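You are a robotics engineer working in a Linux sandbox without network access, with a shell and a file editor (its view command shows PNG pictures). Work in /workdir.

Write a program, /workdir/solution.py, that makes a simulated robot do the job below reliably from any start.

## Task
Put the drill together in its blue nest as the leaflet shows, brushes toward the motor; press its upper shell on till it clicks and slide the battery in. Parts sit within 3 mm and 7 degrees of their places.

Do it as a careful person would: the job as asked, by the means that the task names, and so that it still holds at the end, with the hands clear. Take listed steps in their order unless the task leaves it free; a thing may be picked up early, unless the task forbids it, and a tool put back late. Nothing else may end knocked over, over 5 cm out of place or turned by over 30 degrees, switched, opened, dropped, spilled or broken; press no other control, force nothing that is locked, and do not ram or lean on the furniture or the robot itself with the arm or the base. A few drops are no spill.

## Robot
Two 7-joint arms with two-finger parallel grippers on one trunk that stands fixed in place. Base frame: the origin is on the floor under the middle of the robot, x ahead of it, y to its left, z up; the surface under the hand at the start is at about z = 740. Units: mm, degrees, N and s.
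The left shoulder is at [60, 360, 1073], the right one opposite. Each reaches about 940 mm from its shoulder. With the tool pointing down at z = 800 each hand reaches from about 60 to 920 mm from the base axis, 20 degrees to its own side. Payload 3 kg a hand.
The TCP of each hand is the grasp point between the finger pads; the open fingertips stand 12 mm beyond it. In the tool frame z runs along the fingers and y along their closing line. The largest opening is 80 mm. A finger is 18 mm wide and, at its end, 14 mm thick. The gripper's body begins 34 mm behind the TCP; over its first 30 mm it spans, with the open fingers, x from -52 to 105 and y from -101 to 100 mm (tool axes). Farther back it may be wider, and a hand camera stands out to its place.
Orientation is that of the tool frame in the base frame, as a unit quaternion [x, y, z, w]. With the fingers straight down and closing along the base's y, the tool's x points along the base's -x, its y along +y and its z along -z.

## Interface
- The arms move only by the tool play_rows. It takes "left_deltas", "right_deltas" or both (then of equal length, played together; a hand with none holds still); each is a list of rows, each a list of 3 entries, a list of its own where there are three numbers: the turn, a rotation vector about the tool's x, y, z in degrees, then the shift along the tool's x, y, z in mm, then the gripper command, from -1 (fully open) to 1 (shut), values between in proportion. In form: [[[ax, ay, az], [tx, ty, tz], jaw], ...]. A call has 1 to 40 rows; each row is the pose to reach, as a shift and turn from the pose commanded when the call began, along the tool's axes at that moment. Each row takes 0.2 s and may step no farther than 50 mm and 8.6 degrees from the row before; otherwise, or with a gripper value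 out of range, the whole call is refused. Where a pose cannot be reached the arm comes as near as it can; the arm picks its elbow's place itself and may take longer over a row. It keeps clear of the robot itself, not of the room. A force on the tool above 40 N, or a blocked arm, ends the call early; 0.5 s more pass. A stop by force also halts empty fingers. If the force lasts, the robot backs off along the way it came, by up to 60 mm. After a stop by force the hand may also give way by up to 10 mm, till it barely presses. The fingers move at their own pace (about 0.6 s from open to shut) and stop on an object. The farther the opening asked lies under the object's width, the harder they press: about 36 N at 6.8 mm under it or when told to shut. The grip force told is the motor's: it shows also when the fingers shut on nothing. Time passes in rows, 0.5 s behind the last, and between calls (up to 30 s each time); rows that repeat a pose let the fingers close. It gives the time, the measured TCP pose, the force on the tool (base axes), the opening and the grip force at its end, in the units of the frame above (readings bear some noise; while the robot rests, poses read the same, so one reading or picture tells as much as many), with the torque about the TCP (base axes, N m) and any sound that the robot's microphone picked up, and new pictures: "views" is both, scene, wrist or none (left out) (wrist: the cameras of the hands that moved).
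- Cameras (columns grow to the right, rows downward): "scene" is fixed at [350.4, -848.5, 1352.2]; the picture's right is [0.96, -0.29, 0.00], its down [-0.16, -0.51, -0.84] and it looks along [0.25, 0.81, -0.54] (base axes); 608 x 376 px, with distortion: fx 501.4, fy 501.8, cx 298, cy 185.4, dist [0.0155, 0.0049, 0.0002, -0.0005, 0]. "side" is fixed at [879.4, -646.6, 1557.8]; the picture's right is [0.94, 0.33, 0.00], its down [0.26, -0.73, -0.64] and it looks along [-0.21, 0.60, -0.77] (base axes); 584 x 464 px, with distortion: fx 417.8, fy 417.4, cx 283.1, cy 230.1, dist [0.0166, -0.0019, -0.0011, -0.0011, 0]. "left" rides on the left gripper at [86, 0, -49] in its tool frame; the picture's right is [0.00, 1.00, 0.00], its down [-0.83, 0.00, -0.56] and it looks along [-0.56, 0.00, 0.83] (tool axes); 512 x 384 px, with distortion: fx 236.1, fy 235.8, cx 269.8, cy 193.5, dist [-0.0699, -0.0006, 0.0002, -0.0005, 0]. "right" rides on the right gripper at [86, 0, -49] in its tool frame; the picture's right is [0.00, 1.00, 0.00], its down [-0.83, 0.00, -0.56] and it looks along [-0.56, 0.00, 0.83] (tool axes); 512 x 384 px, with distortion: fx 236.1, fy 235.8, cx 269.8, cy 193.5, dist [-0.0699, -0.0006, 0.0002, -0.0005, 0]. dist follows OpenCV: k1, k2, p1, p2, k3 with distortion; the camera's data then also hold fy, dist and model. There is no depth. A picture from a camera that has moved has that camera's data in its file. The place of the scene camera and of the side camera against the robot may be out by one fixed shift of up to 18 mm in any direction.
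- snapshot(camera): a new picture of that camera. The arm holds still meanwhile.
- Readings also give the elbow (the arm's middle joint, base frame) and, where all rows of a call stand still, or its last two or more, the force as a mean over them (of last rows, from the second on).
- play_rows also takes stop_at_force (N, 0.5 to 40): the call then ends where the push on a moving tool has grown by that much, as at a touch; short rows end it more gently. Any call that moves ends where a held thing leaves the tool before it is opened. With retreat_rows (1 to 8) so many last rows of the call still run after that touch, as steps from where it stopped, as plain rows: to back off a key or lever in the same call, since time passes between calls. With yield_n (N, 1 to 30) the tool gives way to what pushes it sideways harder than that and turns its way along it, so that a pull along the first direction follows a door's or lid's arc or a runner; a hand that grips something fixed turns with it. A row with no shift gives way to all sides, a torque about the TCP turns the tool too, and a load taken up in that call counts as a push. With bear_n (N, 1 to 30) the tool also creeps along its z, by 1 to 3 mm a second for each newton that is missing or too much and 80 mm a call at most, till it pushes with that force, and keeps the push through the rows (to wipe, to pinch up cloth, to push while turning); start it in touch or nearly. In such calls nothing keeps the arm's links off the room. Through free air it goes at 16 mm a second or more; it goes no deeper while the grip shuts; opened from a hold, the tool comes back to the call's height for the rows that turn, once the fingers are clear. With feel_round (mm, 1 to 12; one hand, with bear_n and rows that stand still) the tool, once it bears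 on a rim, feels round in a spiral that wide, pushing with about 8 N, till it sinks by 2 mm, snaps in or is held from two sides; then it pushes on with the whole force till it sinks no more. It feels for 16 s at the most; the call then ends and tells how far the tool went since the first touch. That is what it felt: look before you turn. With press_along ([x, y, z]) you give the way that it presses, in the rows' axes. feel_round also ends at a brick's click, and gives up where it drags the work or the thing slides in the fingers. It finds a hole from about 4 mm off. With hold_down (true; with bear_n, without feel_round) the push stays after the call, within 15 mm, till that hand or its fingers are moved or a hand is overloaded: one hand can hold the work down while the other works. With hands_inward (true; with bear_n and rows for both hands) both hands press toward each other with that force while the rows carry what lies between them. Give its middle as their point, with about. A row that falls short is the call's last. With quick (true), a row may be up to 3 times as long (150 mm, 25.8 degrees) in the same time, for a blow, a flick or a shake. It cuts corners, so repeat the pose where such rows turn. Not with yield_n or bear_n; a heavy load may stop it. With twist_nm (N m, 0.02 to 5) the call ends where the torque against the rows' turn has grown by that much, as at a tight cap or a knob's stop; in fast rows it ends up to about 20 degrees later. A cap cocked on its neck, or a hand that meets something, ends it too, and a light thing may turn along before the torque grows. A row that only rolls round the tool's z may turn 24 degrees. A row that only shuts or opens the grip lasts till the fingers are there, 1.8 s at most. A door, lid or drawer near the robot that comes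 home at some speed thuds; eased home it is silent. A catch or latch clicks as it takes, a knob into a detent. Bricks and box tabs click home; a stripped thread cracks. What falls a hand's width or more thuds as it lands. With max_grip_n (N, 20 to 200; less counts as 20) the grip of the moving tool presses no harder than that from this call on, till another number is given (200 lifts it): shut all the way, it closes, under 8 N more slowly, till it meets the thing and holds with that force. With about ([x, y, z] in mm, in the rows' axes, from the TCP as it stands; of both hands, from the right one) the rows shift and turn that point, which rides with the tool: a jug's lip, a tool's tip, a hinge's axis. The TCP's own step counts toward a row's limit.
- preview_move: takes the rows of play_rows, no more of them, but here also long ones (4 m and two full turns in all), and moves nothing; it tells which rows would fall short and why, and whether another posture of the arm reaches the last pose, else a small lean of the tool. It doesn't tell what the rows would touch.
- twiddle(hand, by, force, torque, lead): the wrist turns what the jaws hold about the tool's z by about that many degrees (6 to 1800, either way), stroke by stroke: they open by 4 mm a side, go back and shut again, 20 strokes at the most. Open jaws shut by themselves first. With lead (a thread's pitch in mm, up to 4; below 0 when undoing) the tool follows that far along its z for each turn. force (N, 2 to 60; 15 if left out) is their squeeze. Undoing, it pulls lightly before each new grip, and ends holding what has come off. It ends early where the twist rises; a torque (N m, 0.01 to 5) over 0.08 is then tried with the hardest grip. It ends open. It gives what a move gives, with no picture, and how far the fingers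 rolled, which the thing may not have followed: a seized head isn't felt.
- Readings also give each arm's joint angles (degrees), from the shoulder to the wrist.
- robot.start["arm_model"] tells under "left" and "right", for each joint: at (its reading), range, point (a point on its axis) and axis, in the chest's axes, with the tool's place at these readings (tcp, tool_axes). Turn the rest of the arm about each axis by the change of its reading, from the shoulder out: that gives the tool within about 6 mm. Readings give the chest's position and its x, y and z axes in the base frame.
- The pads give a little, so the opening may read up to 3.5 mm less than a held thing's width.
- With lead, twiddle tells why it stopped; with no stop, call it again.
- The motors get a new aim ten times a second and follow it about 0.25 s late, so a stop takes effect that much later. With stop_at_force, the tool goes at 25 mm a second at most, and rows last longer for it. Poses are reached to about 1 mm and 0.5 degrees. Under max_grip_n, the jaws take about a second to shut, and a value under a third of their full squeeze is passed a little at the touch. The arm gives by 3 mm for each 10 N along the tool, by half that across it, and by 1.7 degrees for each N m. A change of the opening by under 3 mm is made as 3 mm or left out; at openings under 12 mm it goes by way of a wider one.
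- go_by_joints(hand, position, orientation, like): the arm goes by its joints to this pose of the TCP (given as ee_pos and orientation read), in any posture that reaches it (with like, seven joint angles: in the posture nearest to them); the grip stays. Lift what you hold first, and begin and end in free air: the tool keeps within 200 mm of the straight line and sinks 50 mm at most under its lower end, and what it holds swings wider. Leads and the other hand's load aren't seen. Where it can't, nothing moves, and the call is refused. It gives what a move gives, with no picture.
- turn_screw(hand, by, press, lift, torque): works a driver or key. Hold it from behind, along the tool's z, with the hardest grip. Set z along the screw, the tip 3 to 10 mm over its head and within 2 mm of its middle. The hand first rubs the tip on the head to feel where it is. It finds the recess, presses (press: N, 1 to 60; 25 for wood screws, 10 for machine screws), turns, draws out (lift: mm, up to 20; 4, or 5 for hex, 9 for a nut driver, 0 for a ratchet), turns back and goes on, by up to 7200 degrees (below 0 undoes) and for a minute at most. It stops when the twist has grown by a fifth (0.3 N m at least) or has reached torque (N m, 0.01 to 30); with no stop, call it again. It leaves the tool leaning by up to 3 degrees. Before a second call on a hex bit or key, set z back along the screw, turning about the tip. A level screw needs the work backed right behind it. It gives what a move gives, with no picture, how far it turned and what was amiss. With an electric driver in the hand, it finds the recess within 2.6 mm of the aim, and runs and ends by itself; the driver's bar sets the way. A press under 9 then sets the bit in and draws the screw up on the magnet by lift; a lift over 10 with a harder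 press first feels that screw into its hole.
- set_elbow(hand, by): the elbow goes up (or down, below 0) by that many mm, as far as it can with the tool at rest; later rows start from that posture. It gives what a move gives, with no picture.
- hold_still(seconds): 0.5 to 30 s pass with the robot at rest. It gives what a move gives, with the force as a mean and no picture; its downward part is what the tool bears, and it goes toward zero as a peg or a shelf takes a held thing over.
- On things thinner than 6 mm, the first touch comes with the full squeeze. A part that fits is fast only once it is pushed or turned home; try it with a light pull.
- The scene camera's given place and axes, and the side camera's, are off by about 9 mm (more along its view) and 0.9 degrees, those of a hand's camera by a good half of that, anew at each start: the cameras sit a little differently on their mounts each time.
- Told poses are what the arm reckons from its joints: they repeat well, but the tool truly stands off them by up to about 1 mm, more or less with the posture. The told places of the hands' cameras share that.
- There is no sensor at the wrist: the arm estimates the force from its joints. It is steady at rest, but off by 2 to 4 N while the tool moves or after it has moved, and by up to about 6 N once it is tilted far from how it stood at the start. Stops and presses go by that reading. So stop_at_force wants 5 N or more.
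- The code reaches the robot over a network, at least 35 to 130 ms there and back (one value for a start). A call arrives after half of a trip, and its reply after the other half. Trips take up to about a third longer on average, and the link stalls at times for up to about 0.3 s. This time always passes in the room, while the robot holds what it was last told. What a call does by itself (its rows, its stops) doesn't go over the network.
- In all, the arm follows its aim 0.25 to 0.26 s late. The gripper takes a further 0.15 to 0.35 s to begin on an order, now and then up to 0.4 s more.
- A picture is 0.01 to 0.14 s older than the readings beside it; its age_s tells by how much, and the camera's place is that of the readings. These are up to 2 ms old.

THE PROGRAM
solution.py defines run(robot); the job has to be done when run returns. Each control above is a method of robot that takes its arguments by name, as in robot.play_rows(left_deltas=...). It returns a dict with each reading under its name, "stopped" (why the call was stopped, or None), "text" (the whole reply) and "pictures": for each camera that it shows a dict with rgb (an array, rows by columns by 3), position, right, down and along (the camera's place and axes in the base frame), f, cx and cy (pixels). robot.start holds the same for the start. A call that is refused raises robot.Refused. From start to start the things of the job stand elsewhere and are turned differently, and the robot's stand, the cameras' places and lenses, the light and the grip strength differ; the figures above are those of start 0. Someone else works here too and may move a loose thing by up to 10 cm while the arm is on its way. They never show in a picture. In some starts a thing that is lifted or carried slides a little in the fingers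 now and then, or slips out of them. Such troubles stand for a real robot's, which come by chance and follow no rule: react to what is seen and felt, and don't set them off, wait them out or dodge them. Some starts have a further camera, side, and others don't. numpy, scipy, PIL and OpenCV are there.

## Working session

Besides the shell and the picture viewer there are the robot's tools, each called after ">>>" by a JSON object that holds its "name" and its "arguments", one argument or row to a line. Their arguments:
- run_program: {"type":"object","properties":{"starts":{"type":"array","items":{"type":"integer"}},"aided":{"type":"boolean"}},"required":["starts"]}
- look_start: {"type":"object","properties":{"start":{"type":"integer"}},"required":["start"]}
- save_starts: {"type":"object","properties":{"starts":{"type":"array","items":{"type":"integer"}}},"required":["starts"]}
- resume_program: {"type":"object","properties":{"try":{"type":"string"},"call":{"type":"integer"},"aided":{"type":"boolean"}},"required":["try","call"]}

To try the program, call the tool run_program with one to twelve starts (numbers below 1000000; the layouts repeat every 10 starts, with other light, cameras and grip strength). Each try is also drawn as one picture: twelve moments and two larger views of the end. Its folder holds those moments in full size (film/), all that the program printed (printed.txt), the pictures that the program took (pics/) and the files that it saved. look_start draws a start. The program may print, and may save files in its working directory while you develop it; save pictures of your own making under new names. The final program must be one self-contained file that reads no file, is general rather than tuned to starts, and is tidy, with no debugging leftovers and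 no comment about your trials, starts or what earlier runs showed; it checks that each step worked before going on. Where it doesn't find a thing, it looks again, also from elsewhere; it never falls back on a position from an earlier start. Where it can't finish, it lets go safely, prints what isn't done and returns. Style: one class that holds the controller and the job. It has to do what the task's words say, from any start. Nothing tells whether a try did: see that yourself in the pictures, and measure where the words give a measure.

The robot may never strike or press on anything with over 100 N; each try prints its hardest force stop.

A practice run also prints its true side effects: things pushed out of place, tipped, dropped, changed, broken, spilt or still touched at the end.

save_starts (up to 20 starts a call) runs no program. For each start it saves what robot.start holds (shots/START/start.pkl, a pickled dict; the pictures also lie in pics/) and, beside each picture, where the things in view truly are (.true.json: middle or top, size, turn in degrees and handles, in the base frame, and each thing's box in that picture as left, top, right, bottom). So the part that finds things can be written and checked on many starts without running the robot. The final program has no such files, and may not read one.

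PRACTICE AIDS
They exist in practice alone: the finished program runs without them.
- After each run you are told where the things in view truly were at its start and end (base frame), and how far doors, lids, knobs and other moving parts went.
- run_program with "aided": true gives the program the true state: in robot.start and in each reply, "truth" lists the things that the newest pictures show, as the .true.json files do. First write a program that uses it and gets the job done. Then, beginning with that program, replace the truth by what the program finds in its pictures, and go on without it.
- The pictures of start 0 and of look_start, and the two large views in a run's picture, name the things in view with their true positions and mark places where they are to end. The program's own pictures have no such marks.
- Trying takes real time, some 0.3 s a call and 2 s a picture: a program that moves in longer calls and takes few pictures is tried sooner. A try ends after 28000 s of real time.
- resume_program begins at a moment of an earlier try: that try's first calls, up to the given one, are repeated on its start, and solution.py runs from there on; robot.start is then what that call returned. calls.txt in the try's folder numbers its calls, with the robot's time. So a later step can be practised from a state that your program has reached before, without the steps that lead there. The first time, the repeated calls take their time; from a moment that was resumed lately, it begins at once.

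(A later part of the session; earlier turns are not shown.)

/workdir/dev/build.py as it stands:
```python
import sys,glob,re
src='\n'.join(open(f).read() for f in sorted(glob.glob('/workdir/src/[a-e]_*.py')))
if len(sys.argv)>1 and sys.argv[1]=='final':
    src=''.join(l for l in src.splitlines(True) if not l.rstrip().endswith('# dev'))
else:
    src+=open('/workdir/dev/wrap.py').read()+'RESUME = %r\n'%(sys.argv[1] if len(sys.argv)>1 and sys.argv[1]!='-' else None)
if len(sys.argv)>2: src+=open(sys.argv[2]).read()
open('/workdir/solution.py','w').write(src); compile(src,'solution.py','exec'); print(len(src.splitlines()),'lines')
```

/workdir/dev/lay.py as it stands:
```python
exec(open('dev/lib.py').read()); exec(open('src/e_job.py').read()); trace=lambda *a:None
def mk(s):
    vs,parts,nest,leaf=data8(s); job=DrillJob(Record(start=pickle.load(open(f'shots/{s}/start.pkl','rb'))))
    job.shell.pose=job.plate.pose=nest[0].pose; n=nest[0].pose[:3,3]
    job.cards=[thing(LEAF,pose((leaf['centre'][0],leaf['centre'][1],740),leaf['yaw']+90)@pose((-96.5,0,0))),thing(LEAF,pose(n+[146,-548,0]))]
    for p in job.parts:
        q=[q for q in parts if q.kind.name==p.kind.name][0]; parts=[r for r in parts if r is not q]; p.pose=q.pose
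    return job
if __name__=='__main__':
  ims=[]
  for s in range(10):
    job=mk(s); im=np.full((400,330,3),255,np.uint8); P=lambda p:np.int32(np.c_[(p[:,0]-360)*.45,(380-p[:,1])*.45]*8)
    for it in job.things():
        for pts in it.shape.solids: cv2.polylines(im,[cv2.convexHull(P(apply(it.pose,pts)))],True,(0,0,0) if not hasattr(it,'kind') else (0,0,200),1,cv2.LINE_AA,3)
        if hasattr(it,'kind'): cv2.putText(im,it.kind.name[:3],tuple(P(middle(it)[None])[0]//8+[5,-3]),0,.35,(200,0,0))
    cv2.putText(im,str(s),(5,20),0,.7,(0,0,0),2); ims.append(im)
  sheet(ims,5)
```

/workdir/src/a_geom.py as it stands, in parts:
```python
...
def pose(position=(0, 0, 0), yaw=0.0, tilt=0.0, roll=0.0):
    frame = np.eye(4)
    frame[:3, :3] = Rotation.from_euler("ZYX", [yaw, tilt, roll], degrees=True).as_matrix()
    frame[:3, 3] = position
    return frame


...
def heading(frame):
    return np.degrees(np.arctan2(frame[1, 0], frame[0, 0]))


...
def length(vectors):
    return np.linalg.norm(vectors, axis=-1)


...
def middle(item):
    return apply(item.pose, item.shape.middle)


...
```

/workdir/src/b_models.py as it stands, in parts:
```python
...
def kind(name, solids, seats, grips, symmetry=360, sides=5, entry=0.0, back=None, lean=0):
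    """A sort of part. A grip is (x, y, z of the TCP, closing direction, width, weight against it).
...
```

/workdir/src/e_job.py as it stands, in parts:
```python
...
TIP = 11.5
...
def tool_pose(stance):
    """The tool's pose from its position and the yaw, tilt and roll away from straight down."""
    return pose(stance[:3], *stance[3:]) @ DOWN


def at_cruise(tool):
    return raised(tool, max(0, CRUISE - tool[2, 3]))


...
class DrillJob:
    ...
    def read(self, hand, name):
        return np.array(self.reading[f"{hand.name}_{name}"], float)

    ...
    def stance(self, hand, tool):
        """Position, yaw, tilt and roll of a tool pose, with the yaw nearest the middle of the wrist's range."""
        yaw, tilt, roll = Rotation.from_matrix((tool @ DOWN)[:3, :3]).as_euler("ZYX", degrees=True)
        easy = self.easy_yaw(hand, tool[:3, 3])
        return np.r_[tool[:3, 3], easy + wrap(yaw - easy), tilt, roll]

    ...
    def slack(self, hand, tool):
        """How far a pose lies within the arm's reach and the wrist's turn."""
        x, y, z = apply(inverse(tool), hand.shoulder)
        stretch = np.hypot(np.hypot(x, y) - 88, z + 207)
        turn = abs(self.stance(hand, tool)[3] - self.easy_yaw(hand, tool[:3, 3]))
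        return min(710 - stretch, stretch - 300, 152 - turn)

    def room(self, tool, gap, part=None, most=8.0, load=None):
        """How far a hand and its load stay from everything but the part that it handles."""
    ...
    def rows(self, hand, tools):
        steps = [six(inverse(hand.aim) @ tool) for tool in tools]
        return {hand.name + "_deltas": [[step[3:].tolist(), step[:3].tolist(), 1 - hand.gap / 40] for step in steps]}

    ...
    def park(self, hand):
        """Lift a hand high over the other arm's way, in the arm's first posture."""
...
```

View /workdir/pics/m.png

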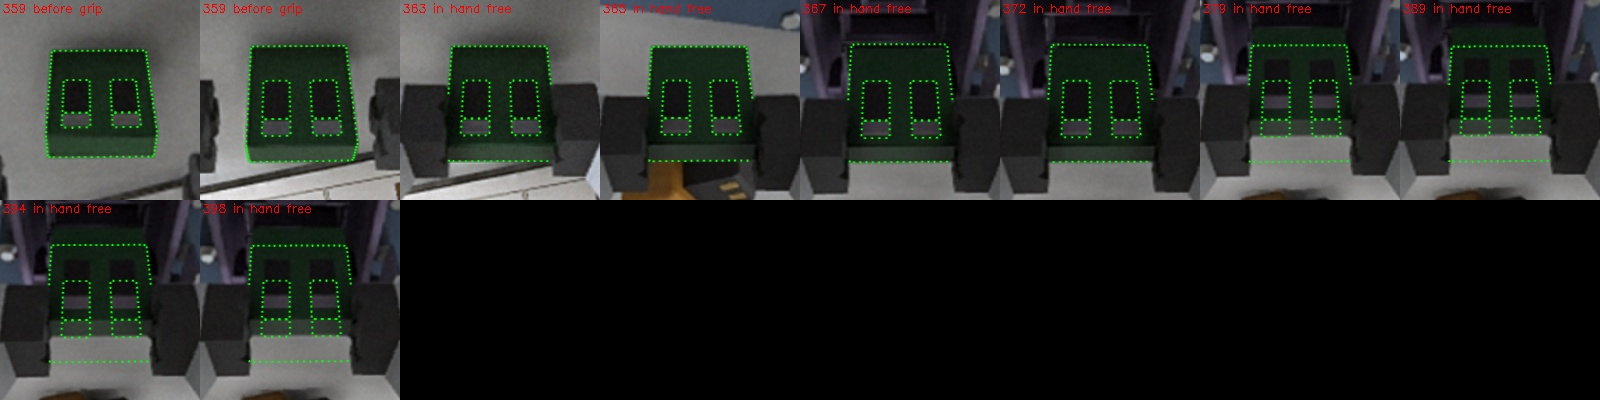

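```bash
cd /workdir && for r in 019_start0 019_start1 019_start3; do echo == $r; grep -h 'PLAN\|in hand' runs/$r/trace.txt | sed 's/spread \[[^]]*\]//; s/fit in hand free//; s/cost.*//; s/support//; s/delta//' | awk '/PLAN/{printf "\n%s %s %s %s:", $1,$3,$4,$5; n=0; next} {n++; if(n<=4) printf " | %s %s %s %s %s %s %s", $2,$3,$4,$5,$6,$7,$8}' | sed 's/\([0-9]\.[0-9]\)[0-9]/\1/g'; echo; done
```

```text
== 019_start0

#47 brush holder right:
#49 brush holder right: | 0.9 [0.6 0.0 -0.3 -1.4 -0.8 -0.8] | 0.9 [-0.2 0.0 0.2 -1.0 0.0 -0.8] | 0.8 [0.8 0.0 -0.5 -1.0 1.2 -1.8]
#94 gear unit left: | 0.3 [-0.6 0.6 0.4 3.2 -0.5 1.2]
#107 brush holder left:
#109 brush holder left: | 0.4 [2.3 -0.4 -1.6 -5.8 -6.7 -2.1]
#136 brush holder right: | 0.9 [-0.1 0.1 0.1 -0.6 -0.6 -0.6] | 0.8 [-0.3 0.1 0.3 -0.3 -1.0 0.3] | 0.6 [0.9 -0.0 -0.5 -0.3 2.7 -0.8]
#155 dust filter right: | 0.8 [-0.8 0.3 0.7 0.6 -0.4 -0.0]
#169 dust filter right: | 0.7 [2.5 0.1 -1.5 -0.0 -9.0 -0.0] | 0.9 [0.5 0.1 0.0 0.1 0.8 0.1] | 0.9 [0.6 0.0 -0.1 0.1 1.2 0.3]
#191 reversing lever right: | 0.7 [1.5 0.0 -1.4 -0.0 0.6 0.0] | 0.6 [1.9 0.0 -1.7 -0.0 1.2 0.3] | 0.6 [1.8 -0.5 -1.6 -0.2 3.0 3.0]
#210 work light left:
#214 work light right: | 0.7 [-2.0 0.1 -0.1 -0.4 9.2 -0.9] | 0.5 [-3.2 0.2 0.8 0.0 7.8 -0.5] | 0.7 [-1.8 0.1 -0.2 -1.1 9.8 -2.5]
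#238 speed slide right: | 0.5 [-0.9 0.0 0.0 -1.1 1.0 -0.1] | 0.6 [-0.8 -0.2 0.4 -2.1 0.1 -0.1] | 0.7 [-0.3 -0.4 0.0 -2.3 0.9 -0.1]
#264 belt clip left: | 0.2 [0.3 0.8 -0.3 1.4 -0.9 -1.9] | 0.4 [0.1 0.2 -0.2 -0.1 -2.0 -0.7] | 0.3 [-0.2 0.7 0.1 1.5 -1.0 -1.5]
#288 motor left : | 0.4 [1.8 -0.0 -1.1 -2.0 1.1 0.0] | 0.5 [0.8 0.2 -0.6 -1.4 0.3 -0.9] | 0.4 [1.6 -0.1 -1.3 -1.4 -0.9 -0.2]
#310 gear unit right: | 0.4 [-0.0 0.2 0.4 1.3 -0.3 0.0] | 0.5 [0.0 0.2 0.4 -0.9 -0.4 -0.0] | 0.6 [0.0 0.0 0.3 -1.0 -0.4 0.0]
#333 terminal block right: | 0.5 [-0.1 0.4 -0.2 -0.4 0.1 -0.9] | 0.5 [1.5 0.0 -1.1 0.0 0.9 0.4] | 0.7 [0.3 -0.0 -0.5 0.0 0.4 0.4]
#356 control board right: | 0.7 [-0.3 0.1 -0.1 -0.5 -0.0 -0.3] | 0.7 [-0.8 0.1 3.8 0.0 0.8 0.1] | 0.7 [-0.8 0.0 3.5 -0.0 5.4 0.0] | 0.7 [-0.9 0.0 3.6 -0.0 4.4 0.5]
#431 control board right: | 0.9 [0.2 0.0 -0.1 -0.2 -0.1 -0.1] | 0.9 [-0.3 0.1 3.6 0.0 0.9 0.2] | 0.7 [0.6 0.0 2.7 -0.0 1.0 -0.3] | 0.8 [0.5 0.0 2.8 -0.0 0.8 -0.3]
#509 control board right: | 0.8 [-1.1 0.2 0.4 0.1 0.6 0.1] | 0.7 [-1.0 0.2 0.4 0.3 0.3 0.2] | 0.7 [-0.7 0.0 0.0 0.1 2.5 -0.0]
#533 capacitor right : | 0.8 [-2.4 0.2 1.1 -0.2 -2.0 0.7] | 0.9 [-1.5 0.2 0.8 -0.0 -1.6 0.7] | 0.6 [0.6 0.0 -0.4 -0.4 -0.5 -1.1]
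#550 trigger switch right: | 0.6 [0.1 0.1 0.1 -0.4 0.1 -0.8] | 0.4 [-0.5 0.2 0.0 -0.3 2.0 -1.0] | 0.4 [-0.9 0.3 0.0 -0.2 2.9 -1.5]
#573 upper shell right: | 0.6 [0.6 0.1 -0.0 -0.2 -0.2 0.0] | 0.7 [0.9 0.1 -0.1 -0.2 -0.1 0.0] | 0.8 [0.8 0.0 -0.0 -0.3 -0.1 0.0]
#599 battery left : | 0.4 [-0.3 0.2 0.0 0.2 0.1 -0.2] | 0.4 [0.6 0.2 -0.3 0.3 0.6 -0.3] | 0.4 [-0.2 -0.0 -0.2 0.5 -0.6 -0.1]
== 019_start1

#47 brush holder right: | 0.8 [-0.0 0.2 -0.0 0.8 0.6 1.5] | 0.9 [-1.4 0.2 0.8 0.3 2.2 0.5] | 0.9 [-0.4 0.0 0.1 -0.0 1.9 -0.0]
#67 brush holder right: | 0.9 [0.2 0.0 -0.3 0.0 -0.7 -0.0] | 0.9 [-0.1 0.0 -0.1 -0.1 -0.7 -0.7] | 0.8 [0.4 0.0 -0.4 0.1 -0.7 -0.1]
#88 dust filter right: | 0.7 [1.5 0.0 -0.7 -0.3 -9.9 0.7] | 0.9 [0.3 0.1 -0.4 0.1 0.2 0.8] | 0.9 [0.2 0.0 -0.5 0.1 1.3 1.6]
#107 reversing lever right: | 0.3 [4.3 0.0 -1.9 -0.3 -5.3 -0.6] | 0.6 [6.2 -0.0 -2.9 -0.8 -5.8 -0.8] | 0.5 [4.3 -0.0 -1.1 -0.4 -4.4 -0.3]
#132 work light right: | 0.4 [-0.0 0.3 -1.2 2.0 1.6 -0.3]
#146 work light right: | 0.5 [-0.5 0.7 0.4 -0.0 0.1 -3.7] | 0.6 [-3.0 -1.0 0.3 -2.9 8.4 1.0] | 0.7 [-2.5 -1.0 0.0 -2.8 10.7 0.4]
#169 speed slide right: | 0.7 [-0.6 -0.8 0.4 -2.3 -1.3 2.1] | 0.7 [-0.6 -0.2 0.5 -1.6 -1.2 0.1] | 0.7 [0.2 -0.2 -0.2 -0.9 1.3 0.4]
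#190 belt clip right: | 0.4 [-0.0 -0.6 -0.2 -0.7 -0.9 3.7] | 0.6 [0.7 0.4 -0.1 1.2 -3.6 0.0] | 0.6 [-0.2 0.5 -0.3 1.5 0.1 0.5] | 0.6 [-0.5 0.3 -0.0 1.4 -0.0 0.5]
#217 motor right : | 0.5 [0.2 -0.0 0.0 0.2 -0.9 0.1]
#229 motor right : | 0.6 [0.0 -0.0 -0.0 -0.7 -0.6 0.0] | 0.6 [0.2 -0.0 -0.1 -1.1 -0.3 -0.0] | 0.6 [0.9 -0.0 -0.4 -0.5 -0.8 0.1]
#247 gear unit left:
#267 gear unit left: | 0.5 [0.8 0.4 -0.5 2.0 0.9 -0.2] | 0.5 [0.8 0.2 -1.0 0.8 3.5 -0.5] | 0.5 [0.8 0.1 -0.5 1.7 0.9 -0.1]
#287 terminal block left: | 0.5 [-0.0 0.3 -0.7 -0.4 0.5 -0.7] | 0.5 [-1.5 0.2 0.7 0.1 0.8 0.9] | 0.5 [-0.3 0.0 -0.2 0.0 1.1 0.0]
#305 control board left: | 0.6 [-3.9 0.3 2.0 0.2 6.7 -0.3]
#320 control board right: | 0.9 [-0.3 0.1 0.0 0.5 -0.6 0.2] | 0.9 [-0.4 0.1 0.1 0.3 0.3 0.1] | 0.8 [0.2 -0.0 -0.4 0.1 -1.1 0.4]
#345 capacitor left : | 0.6 [-1.6 0.2 0.7 -0.2 -1.7 -0.0]
#360 capacitor right : | 0.8 [-1.5 0.0 0.5 -0.1 -2.8 0.7] | 0.7 [1.3 -0.0 -1.5 0.0 -3.1 0.2] | 0.8 [-1.2 -0.0 0.5 0.3 -1.1 -0.3]
#382 trigger switch right: | 0.6 [-1.8 -0.0 -0.4 1.1 5.8 1.9] | 0.5 [-1.3 -0.0 -0.5 1.4 5.6 2.9] | 0.4 [0.9 0.1 -0.6 1.9 0.1 1.5]
#403 upper shell right: | 0.6 [-0.2 0.1 0.0 0.1 -0.1 -0.0]
#416 upper shell right: | 0.6 [0.2 0.0 -0.3 -0.2 -0.5 0.0] | 0.7 [0.8 0.0 -0.3 -0.0 -0.5 0.0] | 0.8 [0.8 0.0 -0.3 -0.0 -0.6 0.1]
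#447 battery right : | 0.6 [-0.0 0.1 -0.1 0.0 0.3 -0.0] | 0.5 [1.0 0.0 -0.5 0.0 0.6 -0.1] | 0.6 [-0.2 0.0 -0.1 0.0 -0.4 0.0]
== 019_start3

#46 brush holder right: | 0.9 [0.0 0.1 -0.0 -0.0 -0.4 -0.6] | 0.9 [-0.4 0.1 0.3 -0.3 0.0 -1.7] | 0.8 [0.2 0.0 0.0 -0.3 3.4 -0.7]
#69 brush holder right:
#71 brush holder right: | 0.8 [0.6 0.1 -0.4 0.2 -0.8 0.1] | 0.8 [0.4 0.1 -0.2 0.0 -0.6 0.0] | 0.7 [1.2 0.1 -0.7 -0.0 -0.9 -0.5]
#91 dust filter right: | 0.7 [1.8 0.0 -0.8 0.2 -9.6 0.0] | 0.9 [0.6 0.0 -0.5 -0.4 1.2 -0.3] | 0.8 [0.5 0.0 -0.2 -0.4 1.2 -0.3]
#111 reversing lever left: | 0.7 [-1.6 0.7 0.6 1.4 4.2 0.0] | 0.7 [-1.1 0.3 0.7 0.2 2.6 -1.0] | 0.6 [1.1 0.7 -0.9 0.5 1.8 -3.2]
#129 work light left: | 0.6 [2.4 0.2 -0.4 0.3 -6.5 -0.2] | 0.6 [3.1 0.3 -1.1 0.6 -4.9 1.5] | 0.5 [2.0 -0.8 -0.8 -2.1 -3.7 2.0]
#148 speed slide right: | 0.8 [-0.9 0.1 0.3 0.5 -0.2 -0.0] | 0.8 [-1.4 -0.1 0.8 0.3 -0.7 0.8] | 0.7 [0.5 0.0 -0.8 0.0 2.4 0.4]
#170 belt clip right: | 0.5 [0.9 0.0 -0.8 -0.2 1.1 -0.1] | 0.6 [-0.5 -0.0 0.3 0.1 -1.6 0.0] | 0.4 [1.4 -0.7 -0.9 -1.3 -0.9 2.0]
#196 motor right : | 0.5 [0.3 0.4 -0.2 1.9 -0.1 0.6]
#211 motor left : | 0.5 [0.5 0.0 -0.3 -0.8 -0.4 0.1] | 0.7 [0.3 0.1 -0.2 -0.4 -0.5 -0.0] | 0.6 [0.5 0.1 -0.3 -0.0 -0.8 -0.0]
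#233 gear unit left: | 0.4 [0.3 0.1 -0.2 0.4 0.4 -0.1] | 0.4 [0.1 0.0 0.6 -4.5 2.1 -0.3] | 0.5 [0.1 -0.2 0.7 -0.6 2.0 0.1]
#253 terminal block left: | 0.5 [0.6 0.0 -0.5 -0.1 -0.3 0.4]
#267 terminal block right: | 0.3 [2.2 0.1 -1.2 -0.3 0.6 0.5] | 0.5 [0.6 0.2 -0.4 0.4 0.0 0.4] | 0.7 [1.2 -0.0 -0.7 -0.3 -0.0 0.7]
#288 control board right: | 0.8 [-0.1 0.0 0.2 -0.1 -0.1 -0.0] | 0.8 [-1.1 0.0 0.7 -0.2 0.5 0.5] | 0.7 [-0.9 -0.0 3.0 -0.0 3.0 0.2] | 0.7 [-0.0 0.0 2.2 -0.5 6.5 -0.9]
#347 capacitor right : | 0.7 [-1.0 -0.0 0.4 0.5 -2.3 -0.8] | 0.8 [-2.1 -0.0 1.2 0.5 -1.4 -0.9] | 0.7 [3.7 0.1 -2.0 -0.0 0.8 -1.1]
#365 trigger switch right: | 0.5 [-2.0 0.3 0.1 0.9 3.5 0.3]
#386 trigger switch right: | 0.5 [-2.3 0.2 0.4 0.3 3.3 0.1] | 0.5 [-1.7 0.3 0.1 -0.0 3.3 -1.2] | 0.3 [0.4 0.3 0.2 -0.9 -1.9 -3.1]
#404 upper shell right: | 0.6 [0.8 0.1 -0.1 0.2 -0.3 -0.2]
#416 upper shell right: | 0.6 [0.7 0.0 -0.3 -0.0 -0.5 -0.1] | 0.7 [0.7 0.1 -0.0 0.0 2.0 -0.0] | 0.8 [0.8 0.0 -0.1 0.1 2.1 -0.1]
#439 battery right : | 0.5 [0.5 0.1 -0.2 0.0 0.4 -0.2] | 0.3 [-1.3 0.1 0.1 0.2 -0.9 -0.5] | 0.6 [0.5 0.0 -0.2 -0.0 0.4 -0.1]
```

```bash
cd /workdir && awk -F'[# ]' '($2>=107 && $2<=137) || /Setb/' runs/019_start0/trace.txt | cut -c1-250; grep -n -B14 -A25 'slipped' runs/019_start3/trace.txt | cut -c1-250
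```

```text
Setback: the brush holder stands otherwise than it seemed.
#107 PLAN brush holder left cost 14 at [882 162 768 -22 -22 0] w 12 25 18 to [460 -59 768 -67 -22 0] cpu 87 t 220
#108   . l [881.8 161.2 830.7] miss [0.6 -1.2 1.1 0.3 0.1 -0.2] F [-0.3 -0.1 -0.7] gap 24.8 0.0  
#108   recognise brush holder [0.59, 0.52, 0.45, 0.64] newest 0.64
Setback: the brush holder stands otherwise than it seemed.
#109 PLAN brush holder left cost 25 at [882 163 771 -23 -22 0] w 11 24 17 to [460 -59 771 -23 -22 0] cpu 88 t 227
#110   . l [881.4 162.6 831.6] miss [0.5 -0.7 0.2 0.4 0.0 -0.1] F [-0.6 -0.6 -0.5] gap 24.8 0.2  
#110   recognise brush holder [0.66, 0.52, 0.56, 0.42] newest 0.66
#111   . l [881.4 162.9 785.4] miss [0.9 -0.3 0.5 0.4 -0.0 0.0] F [0.3 -0.6 0.5] gap 24.8 0.1  
#111   recognise brush holder [0.74, 0.64, 0.6, 0.45] newest 0.79
#112   . l [881.2 162.1 770.7] miss [0.6 -1.5 0.1 0.2 0.1 -0.2] F [0.3 -0.3 0.4] gap 24.8 0.1 {'stop_at_force': 7} 
#112   recognise brush holder [0.72, 0.59, 0.59, 0.47] newest 0.7
#112   fit before grip support 0.47 spread [0.18 0.06 0.10 0.10 0.10 0.63] delta [-0.52 1.54 -0.30 -0.55 -0.12 -0.63]
#113   . l [882.5 162.7 770.8] miss [0.1 -1.5 0.5 0.2 0.1 -0.2] F [0.1 -0.7 0.3] gap 24.8 0.0  
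#114   . l [882.5 162.6 771.1] miss [-0.1 -1.5 0.3 0.3 0.1 -0.1] F [0.5 -0.9 1.4] gap 10.3 36.1  
#115   . l [882.5 162.6 771.1] miss [-0.1 -1.5 0.3 0.3 0.1 -0.1] F [0.3 -0.7 1.4] gap 10.3 35.4  
#115   fit in hand free support 0.46 spread [0.47 0.12 0.28 0.52 1.16 0.68] delta [2.34 -0.47 -1.69 -5.86 -6.73 -2.15]
#116   . l [882.0 162.9 785.5] miss [0.7 -1.5 0.6 0.2 0.1 -0.2] F [0.0 -0.9 -1.0] gap 10.3 36.7  
#117   . l [460.1 -59.8 791.7] miss [-3.5 -0.9 -10.2 0.2 0.2 -0.1] F [-0.4 -0.3 -0.3] gap 0.0 27.7  stopped in row 18 (left hand): the held thing left the tool
Setback: the brush holder slipped out of the fingers.
#118   . r [660.1 -330.0 1280.3] miss [-0.0 0.3 -0.0 -0.0 0.1 -0.0] F [-1.2 -0.1 -2.6] gap 25.0 0.1  
#119   . l [559.4 200.6 1020.6] miss [0.6 0.6 -0.6 -0.1 -0.0 -0.1] F [0.1 -0.9 -1.1] gap 0.0 27.8  
#120 note parked left [5.50 10.30 -3.10 74.40 0.80 95.20 2.30] None
#121   . r [398.5 -129.8 900.0] miss [0.6 0.8 0.0 0.1 -0.1 0.0] F [-1.2 0.7 -1.8] gap 79.6 0.1  
#122   . r [398.6 -129.9 900.0] miss [0.5 0.7 0.0 0.1 -0.0 0.0] F [-1.3 0.6 -1.7] gap 79.6 0.0  
#123   . r [399.5 9.9 900.4] miss [-0.4 0.5 -0.4 0.2 0.0 0.0] F [-0.9 -0.9 0.7] gap 79.6 0.1  
#124   . r [399.5 9.7 900.5] miss [-0.4 0.3 -0.5 0.1 -0.1 0.0] F [-0.7 -0.9 0.5] gap 79.6 0.1  
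#125   . r [529.1 9.7 899.9] miss [-0.0 0.3 0.1 0.2 0.0 0.0] F [-1.1 1.4 -1.3] gap 79.6 0.1  
#126   . r [528.9 9.8 900.0] miss [0.2 0.4 0.0 0.1 -0.0 0.0] F [-1.1 1.5 -1.3] gap 79.6 0.0  
#127   . r [528.6 -130.1 900.5] miss [0.5 0.5 -0.5 0.1 -0.0 0.0] F [-0.5 0.1 -0.9] gap 79.6 0.1  
#127 found brush holder [0.0 0.0 -1.0] ('[462 -57 753]', 157, 0.72)
#127 found brush holder [1.0 -0.0 0.0] ('[467 -59 746]', 102, 0.28)
#127 found brush holder [-0.0 1.0 -0.0] ('[468 -58 747]', 67, 0.3)
#127 found brush holder [-1.0 -0.0 0.0] ('[468 -57 746]', -38, 0.27)
#127 found brush holder [0.0 -1.0 0.0] ('[462 -54 747]', -18, 0.24)
#127 found brush holder [-0.0 -0.0 1.0] ('[462 -57 753]', -23, 0.71)
#128   . r [528.6 -129.9 900.5] miss [0.5 0.7 -0.5 0.1 -0.0 0.0] F [-0.4 0.0 -1.1] gap 79.6 0.0  
#129   . r [461.6 -56.3 834.8] miss [0.5 0.7 0.2 -0.0 -0.1 -0.1] F [-1.5 -0.9 -0.4] gap 79.6 0.1  
#130   . r [461.7 -56.4 835.0] miss [0.4 0.6 0.0 -0.1 -0.1 -0.1] F [-1.6 -1.1 -0.4] gap 79.6 0.1  
#131   . r [461.4 -56.4 834.9] miss [-0.7 0.5 0.1 0.2 -0.0 0.0] F [-0.7 2.2 -2.4] gap 79.6 0.0  
#132   . r [461.4 -56.4 835.0] miss [-0.7 0.5 0.0 0.2 -0.0 0.1] F [-0.5 2.3 -2.4] gap 79.6 0.1  
#133   . r [461.8 -56.8 835.2] miss [-0.0 -0.3 -0.2 0.0 -0.1 -0.1] F [-1.3 0.5 -0.9] gap 79.6 0.0  
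#133 found brush holder [0.0 0.0 -1.0] ('[462 -57 753]', 158, 0.8)
#133 found brush holder [1.0 -0.0 0.0] ('[462 -57 746]', 179, 0.28)
#133 found brush holder [-0.0 1.0 -0.0] ('[467 -57 747]', -104, 0.3)
#133 found brush holder [-1.0 -0.0 0.0] ('[462 -57 746]', 137, 0.29)
#133 found brush holder [0.0 -1.0 0.0] ('[457 -53 747]', 67, 0.21)
#133 found brush holder [-0.0 -0.0 1.0] ('[462 -57 753]', -22, 0.77)
#134   . r [559.5 -199.8 1020.5] miss [0.5 0.2 -0.5 -0.1 -0.2 0.2] F [-0.7 0.1 -1.4] gap 79.6 0.1  
#135 note parked right [4.60 10.60 -2.20 74.00 0.70 95.60 2.30] None
#136 PLAN brush holder right cost 2 at [462 -56 766 68 -0 0] w 12 25 25  cpu 104 t 298
#137   . r [485.7 -2.2 829.9] miss [1.3 -1.7 2.1 0.1 0.3 -0.0] F [-1.4 -0.7 0.4] gap 25.4 0.0  
#137   recognise brush holder [0.77, 0.49, 0.59, 0.49] newest 0.77
Setback: the work light stands otherwise than it seemed.
Setback: the control board does not go in.
Setback: the control board does not go in.
560-#364   . r [561.7 -112.9 831.9] miss [0.7 -0.2 0.1 -0.1 -0.0 0.4] F [1.6 -0.7 1.1] gap 26.0 0.0  
561-#364   fit seated capacitor support 0.70 spread [0.11 0.24 0.09 0.47 0.24 3.45] delta [0.18 1.06 -0.35 1.06 0.16 -4.13]
562-#365 PLAN trigger switch right cost 6 at [478 -228 778 10 -0 0] w 26 39 39  cpu 141 t 719
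563-#366   . r [537.4 -217.4 832.6] miss [-0.1 0.2 -0.6 0.0 -0.1 0.3] F [-0.4 -1.3 1.2] gap 38.9 0.0  
564-#366   recognise trigger switch [0.55] newest 0.55
565-#367   . r [478.2 -227.8 794.2] miss [0.0 0.0 -0.2 0.0 -0.1 0.3] F [0.5 0.0 1.6] gap 38.9 0.0  
566-#367   recognise trigger switch [0.62] newest 0.72
567-#368   . r [478.6 -228.5 778.3] miss [-0.2 -0.6 -0.6 0.0 -0.1 -0.0] F [0.2 -2.1 1.3] gap 38.9 0.1 {'stop_at_force': 7} 
568-#368   recognise trigger switch [0.65] newest 0.69
569-#368   fit before grip support 0.63 spread [0.04 0.05 0.05 0.09 0.07 0.10] delta [0.23 0.55 0.57 -0.04 0.04 0.04]
570-#369   . r [478.6 -228.4 778.1] miss [-0.2 -0.5 -0.4 0.0 -0.1 -0.0] F [-0.5 -0.9 2.8] gap 25.0 28.0  
571-#370   . r [478.6 -228.4 778.1] miss [-0.2 -0.5 -0.4 0.0 -0.1 -0.0] F [-0.5 -1.0 2.7] gap 25.0 27.7  
572-#370   fit in hand free support 0.58 spread [0.10 0.19 0.11 0.41 0.20 0.32] delta [-2.08 0.37 0.12 0.99 3.52 0.30]
573-#371   . r [478.8 -228.5 792.7] miss [-0.4 -0.7 -0.0 0.0 -0.1 -0.0] F [-1.1 -0.6 -1.2] gap 0.0 21.9  stopped in row 4 (right hand): the held thing left the tool
574:Setback: the trigger switch slipped out of the fingers.
575-#372   . r [478.3 -228.6 832.0] miss [0.5 -0.0 -0.0 -0.0 0.0 0.0] F [0.7 -0.2 0.1] gap 0.0 21.7  
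576-#373   . r [447.5 -306.9 900.2] miss [0.1 -0.3 -0.2 0.1 -0.0 -0.1] F [0.1 0.0 0.8] gap 80.1 0.0  
577-#374   . r [447.6 -306.7 900.1] miss [0.0 -0.1 -0.1 0.1 -0.0 -0.2] F [0.1 0.0 0.9] gap 80.1 0.0  
578-#375   . r [420.7 -170.0 899.8] miss [0.1 0.3 0.2 0.1 -0.0 -0.2] F [0.0 0.1 0.2] gap 80.1 0.1  
579-#376   . r [420.7 -170.1 899.8] miss [0.1 0.2 0.2 0.1 -0.0 -0.2] F [0.0 0.0 0.2] gap 80.1 0.0  
580-#377   . r [550.6 -170.2 899.8] miss [0.2 0.1 0.2 0.1 -0.0 -0.2] F [0.2 -0.2 1.3] gap 80.1 0.0  
581-#378   . r [550.5 -170.2 899.7] miss [0.3 0.1 0.3 0.1 -0.0 -0.2] F [0.2 -0.2 1.3] gap 80.1 0.1  
582-#379   . r [550.3 -309.9 899.7] miss [0.5 0.4 0.3 0.1 -0.0 -0.2] F [0.3 0.0 0.6] gap 80.1 0.1  
583-#379 found trigger switch [0.0 0.0 -1.0] ('[484 -253 756]', 101, 0.69)
584-#379 found trigger switch [1.0 0.0 -0.0] ('[488 -266 765]', 143, 0.05)
585-#379 found trigger switch [-0.0 1.0 -0.0] ('[486 -252 752]', 100, 0.46)
586-#379 found trigger switch [-1.0 0.0 0.0] ('[478 -242 765]', 147, 0.1)
587-#379 found trigger switch [0.0 -1.0 0.0] ('[486 -252 753]', 99, 0.43)
588-#379 found trigger switch [-0.0 0.0 1.0] ('[484 -253 757]', 101, 0.65)
589-#380   . r [550.3 -310.0 899.6] miss [0.5 0.3 0.4 0.1 -0.0 -0.2] F [0.3 -0.2 0.7] gap 80.1 0.0  
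590-#381   . r [483.5 -253.0 835.3] miss [0.0 -0.3 -0.3 -0.3 -0.1 -0.1] F [0.9 -1.5 -0.4] gap 80.1 0.0  
591-#382   . r [483.6 -253.0 835.4] miss [-0.1 -0.2 -0.4 -0.3 -0.0 -0.2] F [0.9 -1.5 -0.4] gap 80.1 0.0  
592-#383   . r [483.6 -252.7 835.4] miss [-0.0 0.1 -0.4 0.2 -0.0 0.0] F [0.8 -1.0 1.3] gap 80.1 0.1  
593-#384   . r [483.7 -252.8 835.5] miss [-0.0 -0.0 -0.5 0.3 0.0 0.1] F [0.8 -1.0 1.3] gap 80.1 0.1  
594-#385   . r [483.2 -252.8 835.3] miss [-0.4 0.2 -0.3 0.1 0.3 0.1] F [0.2 0.2 1.4] gap 80.1 0.1  
595-#385 found trigger switch [0.0 0.0 -1.0] ('[483 -253 756]', 101, 0.68)
596-#385 found trigger switch [1.0 0.0 -0.0] ('[483 -264 765]', -97, 0.02)
597-#385 found trigger switch [-0.0 1.0 -0.0] ('[486 -252 752]', 101, 0.35)
598-#385 found trigger switch [-1.0 0.0 0.0] ('[487 -259 765]', -101, 0.0)
599-#385 found trigger switch [0.0 -1.0 0.0] ('[486 -253 752]', 100, 0.34)
```

```bash
cd /workdir && export OMP_NUM_THREADS=1 OPENBLAS_NUM_THREADS=1 && grep -h 'preview' runs/019_start*/trace.txt | cut -c1-330 | awk '!s[$4 $5 $6 $7 $8]++' | head -20; cat > dev/t21.py <<'E'
exec(open('dev/lay.py').read().split("if __name__")[0])
job=mk(6)
for p in job.parts: p.lost=False
p=[p for p in job.parts[:2] if p.pose[0,3]>900][0]; print(p.pose[:3,3],heading(p.pose),[ (c.pose[:3,3],heading(c.pose)) for c in job.cards])
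print([(o.kind.name,middle(o).round()) for o in job.parts if length(middle(o)-middle(p))<200])
h=job.hands[1]; out=[]
for yaw in range(-180,180,10):
  for tilt in range(-45,60,5):
    for roll in range(-25,26,5):
        rise=TIP*(np.cos(np.radians(tilt))-1)+9*abs(np.sin(np.radians(tilt)))
        t=tool_pose([*(p.pose[:3,3]+(0,0,25.5+rise)),yaw,tilt,roll])
        s,sc=job.slack(h,t),job.slack(h,at_cruise(t))
        if s>-5:
            r=job.room(t,24,p,8)
            if r>1: out.append((abs(roll),yaw,tilt,roll,round(s),round(sc),round(r,1),round((yaw-heading(p.pose)+45)%90-45)))
out.sort()
for o in out[:70]: print(o[1:])
E
python3 dev/t21.py
```

```text
#46 note preview right [658.60 154.70 765.49 214.75 0.00 -0.00] [683.85 -124.87 783.42 180.03 -0.10 -0.15] right hand would fall short: row 7, 8, 9, 10, 11, 12, 13 (row 7: joint 7 at its end (1 is at the shoulder); short by 15.0 mm and 62.0 degrees; another posture of the arm reaches the last pose)
#70 note preview left [882.40 162.23 768.75 -184.42 35.00 -0.00] [461.02 -59.58 768.58 22.58 35.00 0.00] left hand would fall short: row 7, 10 (row 7: the arm is stretched; short by 59.0 mm and 260.0 degrees; another posture of the arm reaches the last pose)
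#530 note preview right [614.24 105.46 769.10 -32.43 -0.00 0.00] [618.58 -102.15 783.27 189.89 0.00 0.00] right hand would fall short: row 7, 8, 9, 10, 11, 12 (row 7: joint 7 at its end (1 is at the shoulder); short by 7.0 mm and 73.0 degrees; another posture of the arm reaches the last pose)
#531 note preview right [614.07 105.11 769.10 -17.43 -0.00 0.00] [618.58 -102.15 783.27 189.89 0.00 0.00] right hand would fall short: row 7, 8, 9, 10 (row 7: joint 7 at its end (1 is at the shoulder); short by 6.0 mm and 62.0 degrees; another posture of the arm reaches the last pose)
#532 note preview right [614.01 104.72 769.10 -2.43 -0.00 0.00] [618.58 -102.15 783.27 189.89 0.00 0.00] right hand would fall short: row 7, 8, 9, 10 (row 7: joint 7 at its end (1 is at the shoulder); short by 8.0 mm and 77.0 degrees; another posture of the arm reaches the last pose)
#572 note preview right [717.41 -381.38 754.85 -86.37 0.00 -0.00] [613.88 -102.72 784.54 190.00 0.00 0.00] right hand would fall short: row 7, 8, 9, 10, 11, 12, 13, 14, 15, 16 (row 7: joint 7 at its end (1 is at the shoulder); short by 9.0 mm and 100.0 degrees; another posture of the arm reaches the last p
#46 note preview right [659.47 96.65 765.79 -3.21 -0.00 0.00] [733.47 -175.32 783.55 179.96 -0.08 0.03] right hand would fall short: row 12, 13 (row 12: joint 7 at its end (1 is at the shoulder); short by 5.0 mm and 43.0 degrees; another posture of the arm reaches the last pose)
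#87 note preview right [419.49 6.77 765.98 188.81 0.00 0.00] [748.68 -195.82 782.81 90.02 0.00 0.00] right hand would fall short: row 7, 8, 9, 10 (row 7: joint 7 at its end (1 is at the shoulder); short by 9.0 mm and 50.0 degrees; another posture of the arm reaches the last pose)
#402 note preview right [788.07 -370.41 754.47 16.68 -0.00 -0.00] [666.24 -152.46 784.49 189.78 0.00 0.00] right hand would fall short: row 9, 10 (row 9: joint 7 at its end (1 is at the shoulder); short by 4.0 mm and 30.0 degrees; another posture of the arm reaches the last pose)
#208 note preview right [430.29 -62.60 766.80 194.97 0.00 0.00] [698.77 -95.48 783.07 90.01 0.00 0.00] right hand would fall short: row 7, 8, 9, 10 (row 7: joint 7 at its end (1 is at the shoulder); short by 1.0 mm and 35.0 degrees; another posture of the arm reaches the last pose)
#344 note preview right [587.77 151.62 769.02 -26.94 -0.00 0.00] [620.67 -102.52 783.78 190.22 0.00 0.00] right hand would fall short: row 7, 8, 9, 10, 11, 12 (row 7: joint 7 at its end (1 is at the shoulder); short by 8.0 mm and 76.0 degrees; another posture of the arm reaches the last pose)
#345 note preview right [587.64 151.25 769.02 -11.94 -0.00 0.00] [620.67 -102.52 783.78 190.22 0.00 0.00] right hand would fall short: row 7, 8, 9, 10 (row 7: joint 7 at its end (1 is at the shoulder); short by 8.0 mm and 65.0 degrees; another posture of the arm reaches the last pose)
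#346 note preview right [587.61 150.86 769.02 3.06 -0.00 -0.00] [620.67 -102.52 783.78 190.22 0.00 0.00] right hand would fall short: row 7, 8, 9, 10 (row 7: joint 7 at its end (1 is at the shoulder); short by 9.0 mm and 81.0 degrees; another posture of the arm reaches the last pose)
#402 note preview right [754.66 -351.39 754.87 91.89 0.00 0.00] [615.98 -103.40 784.76 10.23 0.00 0.00] right hand would fall short: row 9, 10 (row 9: joint 7 at its end (1 is at the shoulder); short by 29.0 mm and 98.0 degrees; another posture of the arm reaches the last pose)
#403 note preview right [754.66 -351.39 754.87 -88.11 -0.00 -0.00] [615.98 -103.40 784.76 190.23 0.00 0.00] right hand would fall short: row 7, 8, 9, 10, 11, 12, 13, 14, 15, 16 (row 7: joint 7 at its end (1 is at the shoulder); short by 9.0 mm and 100.0 degrees; another posture of the arm reaches the last p
[921.61 160.03 740.  ] -159.0 [(array([ 819.87, -101.59,  740.  ]), np.float64(-5.0)), (array([ 844.39, -631.82,  740.  ]), np.float64(0.0))]
[('brush holder', array([922., 159., 752.])), ('gear unit', array([768., 188., 761.]))]
(150, 55, 0, -1, 0, np.float64(1.9), 39)
(150, 45, 5, -5, 0, np.float64(3.4), 39)
(150, 50, 5, -2, 0, np.float64(5.4), 39)
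(150, 55, 5, -1, 0, np.float64(4.3), 39)
(150, 50, 10, -5, 0, 8, 39)
(150, 55, 10, -3, 0, np.float64(3.0), 39)
(160, 50, 10, -1, 10, np.float64(2.2), -41)
(160, 55, 10, -1, 10, np.float64(3.0), -41)
(160, 50, 15, -3, 10, np.float64(7.3), -41)
(160, 55, 15, -1, 10, np.float64(1.6), -41)
(170, 45, 20, -3, 13, np.float64(2.7), -31)
(170, 50, 20, -1, 16, np.float64(4.7), -31)
(-180, 50, 25, -1, 18, np.float64(1.6), -21)
(170, 50, 25, -3, 14, np.float64(1.6), -31)
```

```bash
cd /workdir && cat > /tmp/exp.py <<'E'
def experiment(job):
    h = job.hands[1]
    job.park(job.hands[0]); job.park(h)
    for yaw in (-220, -210, -200, -190, -180, -170):
        for tilt in (35, 45, 55):
            for roll in (0, 10, 20):
                t = tool_pose([921.6, 160, 768, yaw, tilt, roll])
                out = []
                for via in (None, tool_pose([700, 250, 900, yaw, 0, 0])):
                    st = [job.stance(h, h.aim)] + ([np.array([700, 250, 900, yaw, 0, 0.])] if via is not None else []) + [np.array([921.6, 160, 832, yaw, tilt, roll]), np.array([921.6, 160, 768, yaw, tilt, roll])]
                    tools = [tool_pose(s) for a, b in zip(st, st[1:]) for s in np.linspace(a, b, 13)[1:]]
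                    r = job.robot.preview_move(**job.rows(h, tools))
                    out.append(r['text'].replace('left hand would fall short', '').replace('another posture of the arm reaches the last pose', 'OTHER')[:170])
                print(yaw, tilt, roll, round(job.slack(h, t)), *out, sep=' | ')
E
python3 dev/build.py - /tmp/exp.py
```

```text
1640 lines
```

>>> {"name": "run_program", "arguments": {
  "starts": [6],
  "aided": true
}}

```text
start 6: the program ran to its end; ended at 20 s after 110 calls; force stops 0; side effects: none; picture: runs/020_start6/film.png
truly, at the start (base frame, mm): gear unit with chuck middle [768.0, 188.0, 760.0], turned -89.0 degrees; drill motor middle [594.0, 199.0, 758.0], turned 61.0 degrees; brass brush holder middle [752.0, -161.0, 752.0], turned 18.0 degrees; brass brush holder middle [922.0, 159.0, 752.0], turned -159.0 degrees; dust filter middle [667.0, 192.0, 753.0], turned -162.0 degrees; red speed slide middle [458.0, -82.0, 751.0], turned 169.0 degrees; white work light middle [419.0, -42.0, 751.0], turned 56.0 degrees; yellow reversing lever middle [770.0, -88.0, 751.0], turned -140.0 degrees; belt clip middle [535.0, 177.0, 751.0], turned 96.0 degrees; trigger switch middle [413.0, 136.0, 756.0], turned -144.0 degrees; blue capacitor middle [554.0, -221.0, 755.0], turned -149.0 degrees; green control board middle [655.0, 75.0, 756.0], turned 82.0 degrees; grey terminal block middle [641.0, -223.0, 755.0], turned -105.0 degrees; drill battery middle [418.0, -159.0, 764.0], turned 117.0 degrees; upper drill shell middle [595.0, -366.0, 752.0], turned 70.0 degrees; lower drill shell middle [637.0, -84.0, 758.0], turned -90.0 degrees
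truly, at the end (base frame, mm): gear unit with chuck middle [768.0, 188.0, 760.0], turned -89.0 degrees; drill motor middle [594.0, 199.0, 758.0], turned 61.0 degrees; brass brush holder middle [752.0, -161.0, 752.0], turned 18.0 degrees; brass brush holder middle [922.0, 159.0, 752.0], turned -159.0 degrees; dust filter middle [667.0, 192.0, 753.0], turned -162.0 degrees; red speed slide middle [458.0, -82.0, 751.0], turned 169.0 degrees; white work light middle [419.0, -42.0, 751.0], turned 56.0 degrees; yellow reversing lever middle [770.0, -88.0, 751.0], turned -140.0 degrees; belt clip middle [535.0, 177.0, 751.0], turned 96.0 degrees; trigger switch middle [413.0, 136.0, 756.0], turned -144.0 degrees; blue capacitor middle [554.0, -221.0, 755.0], turned -149.0 degrees; green control board middle [655.0, 75.0, 756.0], turned 82.0 degrees; grey terminal block middle [641.0, -223.0, 755.0], turned -105.0 degrees; drill battery middle [418.0, -159.0, 764.0], turned 117.0 degrees; upper drill shell middle [595.0, -366.0, 752.0], turned 70.0 degrees
cpu 5 real 62 robot 8 calls 110
```

```bash
cd /workdir && cut -c1-250 runs/020_start6/trace.txt | sed 's/(1 is at the shoulder)//g; s/: row [0-9, ]*(row/(r/g; s/short by//g; s/every row is in reach/OK/g; s/degrees/d/g' | cut -c1-200
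```

```text
#1 note parked right [6.30 10.50 -4.10 74.10 0.80 95.40 2.30] None
#2 note parked left [2.40 10.30 0.60 74.40 -0.10 95.20 3.00] None
-220 | 35 | 0 | -15 | (r 10: the arm is stretched;  35.0 mm and 254.0 d; no clear posture reaches the last pose | : row 10, 11, 12, 24, 25, 26, 27, 28, 29, 30, 31, 32, 3
-220 | 35 | 10 | -28 | (r 10: the arm is stretched;  32.0 mm and 236.0 d; no clear posture reaches the last pose fro | : row 10, 11, 12, 24, 25, 26, 27, 28, 29, 30, 31, 32, 
-220 | 35 | 20 | -47 | (r 10: the arm is stretched;  30.0 mm and 221.0 d; no clear posture reaches the last pose fro | : row 10, 11, 12, 23, 24, 25, 26, 27, 28, 29, 30, 31, 
-220 | 45 | 0 | -10 | (r 10: the arm is stretched;  34.0 mm and 252.0 d; OTHER) | (r 10: joint 7 at its end ;  2.0 mm and 27.0 d; OTHER)
-220 | 45 | 10 | -17 | (r 10: the arm is stretched;  32.0 mm and 236.0 d; no clear posture reaches the last pose fro | (r 10: joint 7 
-220 | 45 | 20 | -34 | (r 10: the arm is stretched;  30.0 mm and 222.0 d; no clear posture reaches the last pose fro | : row 10, 11, 12, 24, 25, 26, 27, 28, 29, 30, 31, 32, 
-220 | 55 | 0 | -10 | (r 10: the arm is stretched;  34.0 mm and 251.0 d; OTHER) | (r 10: joint 7 at its end ;  2.0 mm and 27.0 d; OTHER)
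-220 | 55 | 10 | -10 | (r 10: the arm is stretched;  32.0 mm and 236.0 d; OTHER) | (r 10: joint 7 at its end ;  2.0 mm and 2
-220 | 55 | 20 | -26 | (r 10: the arm is stretched;  31.0 mm and 222.0 d; no clear posture reaches the last pose fro | : row 10, 11, 12, 25, 26, 27, 28, 29, 30, 31, 32, 33, 
-210 | 35 | 0 | -11 | (r 11: the arm is stretched;  36.0 mm and 264.0 d; OTHER) | (r 11: joint 7 at its end (1 is 
-210 | 35 | 10 | -19 | (r 11: the arm is stretched;  33.0 mm and 245.0 d; no clear posture reaches the last pose from here) | : row 11, 12, 13, 14, 15, 16, 17, 18, 19, 20, 21, 22, 23, 24, 25, 26, 2
-210 | 35 | 20 | -32 | (r 11: the arm is stretched;  32.0 mm and 229.0 d; no clear posture reaches the last pose fro | : row 11, 12, 13, 14, 15, 16, 17, 18, 19, 20, 21, 22, 
-210 | 45 | 0 | -3 | (r 11: the arm is stretched;  35.0 mm and 258.0 d; OTHER) | (r 11: joint 7 at its end ;  2.0 mm and 19.0 d; O
-210 | 45 | 10 | -8 | (r 11: the arm is stretched;  33.0 mm and 241.0 d; OTHER) | (r 11: joint 7 at its end ;  2.0 mm and 19.0 d; OTHER)
-210 | 45 | 20 | -19 | (r 10: the arm is stretched;  32.0 mm and 231.0 d; no clear posture reaches the last pose fro | : row 11, 12, 13, 14, 15, 16, 17, 18, 30, 31, 32, 33, 
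-210 | 55 | 0 | -1 | (r 11: the arm is stretched;  35.0 mm and 256.0 d; OTHER) | (r 11: joint 7 at its end ;  2.0 mm and 19.0 d; OTHER)
-210 | 55 | 10 | -3 | (r 11: the arm is stretched;  33.0 mm and 241.0 d; OTHER) | (r 11: joint 7 at its end ;  2.0 mm and 19.0 degre
-210 | 55 | 20 | -12 | (r 10: the arm is stretched;  31.0 mm and 234.0 d; no clear posture reaches the last pose fro | (r 11: joint 7 at its e
-200 | 35 | 0 | -9 | (r 11: the arm is stretched;  38.0 mm and 275.0 d; OTHER) | (r 11: joint 7 at its end (1 is a
-200 | 35 | 10 | -12 | (r 11: the arm is stretched;  35.0 mm and 257.0 d; no clear posture reaches the last pose from here) | : row 11, 12, 13, 14, 15, 16, 17, 18, 19, 20, 21, 22, 23, 24, 25, 26, 27, 
-200 | 35 | 20 | -20 | (r 11: the arm is stretched;  32.0 mm and 240.0 d; no clear posture reaches the last pose from here) | : row 11, 12, 13, 14, 15, 16, 17, 18, 19, 20, 21, 22, 23, 24, 25, 2
-200 | 45 | 0 | -1 | (r 11: the arm is stretched;  37.0 mm and 271.0 d; OTHER) | (r 11: joint 7 at its end (1 is a
-200 | 45 | 10 | -3 | (r 11: the arm is stretched;  34.0 mm and 254.0 d; OTHER) | (r 11: joint 7 at its end (1 is 
-200 | 45 | 20 | -9 | (r 11: the arm is stretched;  32.0 mm and 239.0 d; no clear posture reaches the last pose from here) | (r 11: joint 7 at its
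-200 | 55 | 0 | -2 | (r 11: the arm is stretched;  36.0 mm and 268.0 d; OTHER) | (r 11: joint 7 at its end ;
-200 | 55 | 10 | -1 | (r 11: the arm is stretched;  35.0 mm and 252.0 d; OTHER) | (r 11: joint 7 at its end ;  3.0 mm and 28.0 degre
-200 | 55 | 20 | -3 | (r 11: the arm is stretched;  32.0 mm and 239.0 d; OTHER) | (r 11: joint 7 at its end ;  3.0 m
-190 | 35 | 0 | -8 | (r 12: the arm is stretched;  39.0 mm and 291.0 d; OTHER) | (r 12: joint 7 at its end (1 is at th
-190 | 35 | 10 | -9 | (r 12: the arm is stretched;  37.0 mm and 268.0 d; OTHER) | (r 12: joint 7 at its end (1 is at t
-190 | 35 | 20 | -12 | (r 12: the arm is stretched;  34.0 mm and 250.0 d; no clear posture reaches the last pose from here) | : row 12, 13, 14, 15, 16, 17, 18, 19, 20, 21, 22, 23, 24, 25, 26, 27, 28, 
-190 | 45 | 0 | -1 | (r 12: the arm is stretched;  38.0 mm and 282.0 d; OTHER) | (r 12: joint 7 at its end (1 is at th
-190 | 45 | 10 | -1 | (r 12: the arm is stretched;  36.0 mm and 262.0 d; OTHER) | (r 12: joint 7 at its end (1 is at t
-190 | 45 | 20 | -3 | (r 11: the arm is stretched;  34.0 mm and 250.0 d; OTHER) | (r 12: joint 7 at its end (1 is at t
-190 | 55 | 0 | -3 | (r 12: the arm is stretched;  37.0 mm and 278.0 d; OTHER) | (r 12: joint 7 at its end (1 is at th
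-190 | 55 | 10 | -2 | (r 12: the arm is stretched;  35.0 mm and 260.0 d; OTHER) | (r 12: joint 7 at its end ; short 
-190 | 55 | 20 | -1 | (r 11: the arm is stretched;  34.0 mm and 249.0 d; OTHER) | (r 12: joint 7 at its end ;  2.0 mm and 22
-180 | 35 | 0 | -10 | OK | OK
-180 | 35 | 10 | -7 | (r 12: the arm is stretched;  38.0 mm and 283.0 d; OTHER) | (r 13: joint 7 at its end (1 is at the s
-180 | 35 | 20 | -7 | (r 12: the arm is stretched;  36.0 mm and 262.0 d; OTHER) | (r 13: joint 7 at its end (1 is at the s
-180 | 45 | 0 | -2 | OK | OK
-180 | 45 | 10 | -1 | (r 12: the arm is stretched;  37.0 mm and 277.0 d; OTHER) | (r 13: joint 7 at its end (1 is at the s
-180 | 45 | 20 | -1 | (r 12: the arm is stretched;  35.0 mm and 259.0 d; OTHER) | (r 13: joint 7 at its end (1 is at the s
-180 | 55 | 0 | -1 | OK | OK
-180 | 55 | 10 | -3 | (r 12: the arm is stretched;  37.0 mm and 275.0 d; OTHER) | (r 13: joint 7 at its end (1 is at the s
-180 | 55 | 20 | -2 | (r 12: the arm is stretched;  35.0 mm and 258.0 d; OTHER) | (r 13: joint 7 at its end ; short 
-170 | 35 | 0 | -13 | (r 24: the arm is stretched;  6.0 mm and 0.0 d; no clear posture reaches the last pose from here) | (r 36: the arm is stretched;  6.0 mm and 0.0 d; no clear posture reaches the l
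-170 | 35 | 10 | -7 | OK | OK
-170 | 35 | 20 | -4 | OK | OK
-170 | 45 | 0 | -4 | OK | OK
-170 | 45 | 10 | -1 | OK | OK
-170 | 45 | 20 | -1 | OK | OK
-170 | 55 | 0 | -1 | OK | OK
-170 | 55 | 10 | -2 | OK | OK
-170 | 55 | 20 | -5 | (r 12: the arm is stretched;  37.0 mm and 270.0 d; OTHER) | (r 24: the arm is stretched;  17.0 mm and 265.0 d; OTHER)
```

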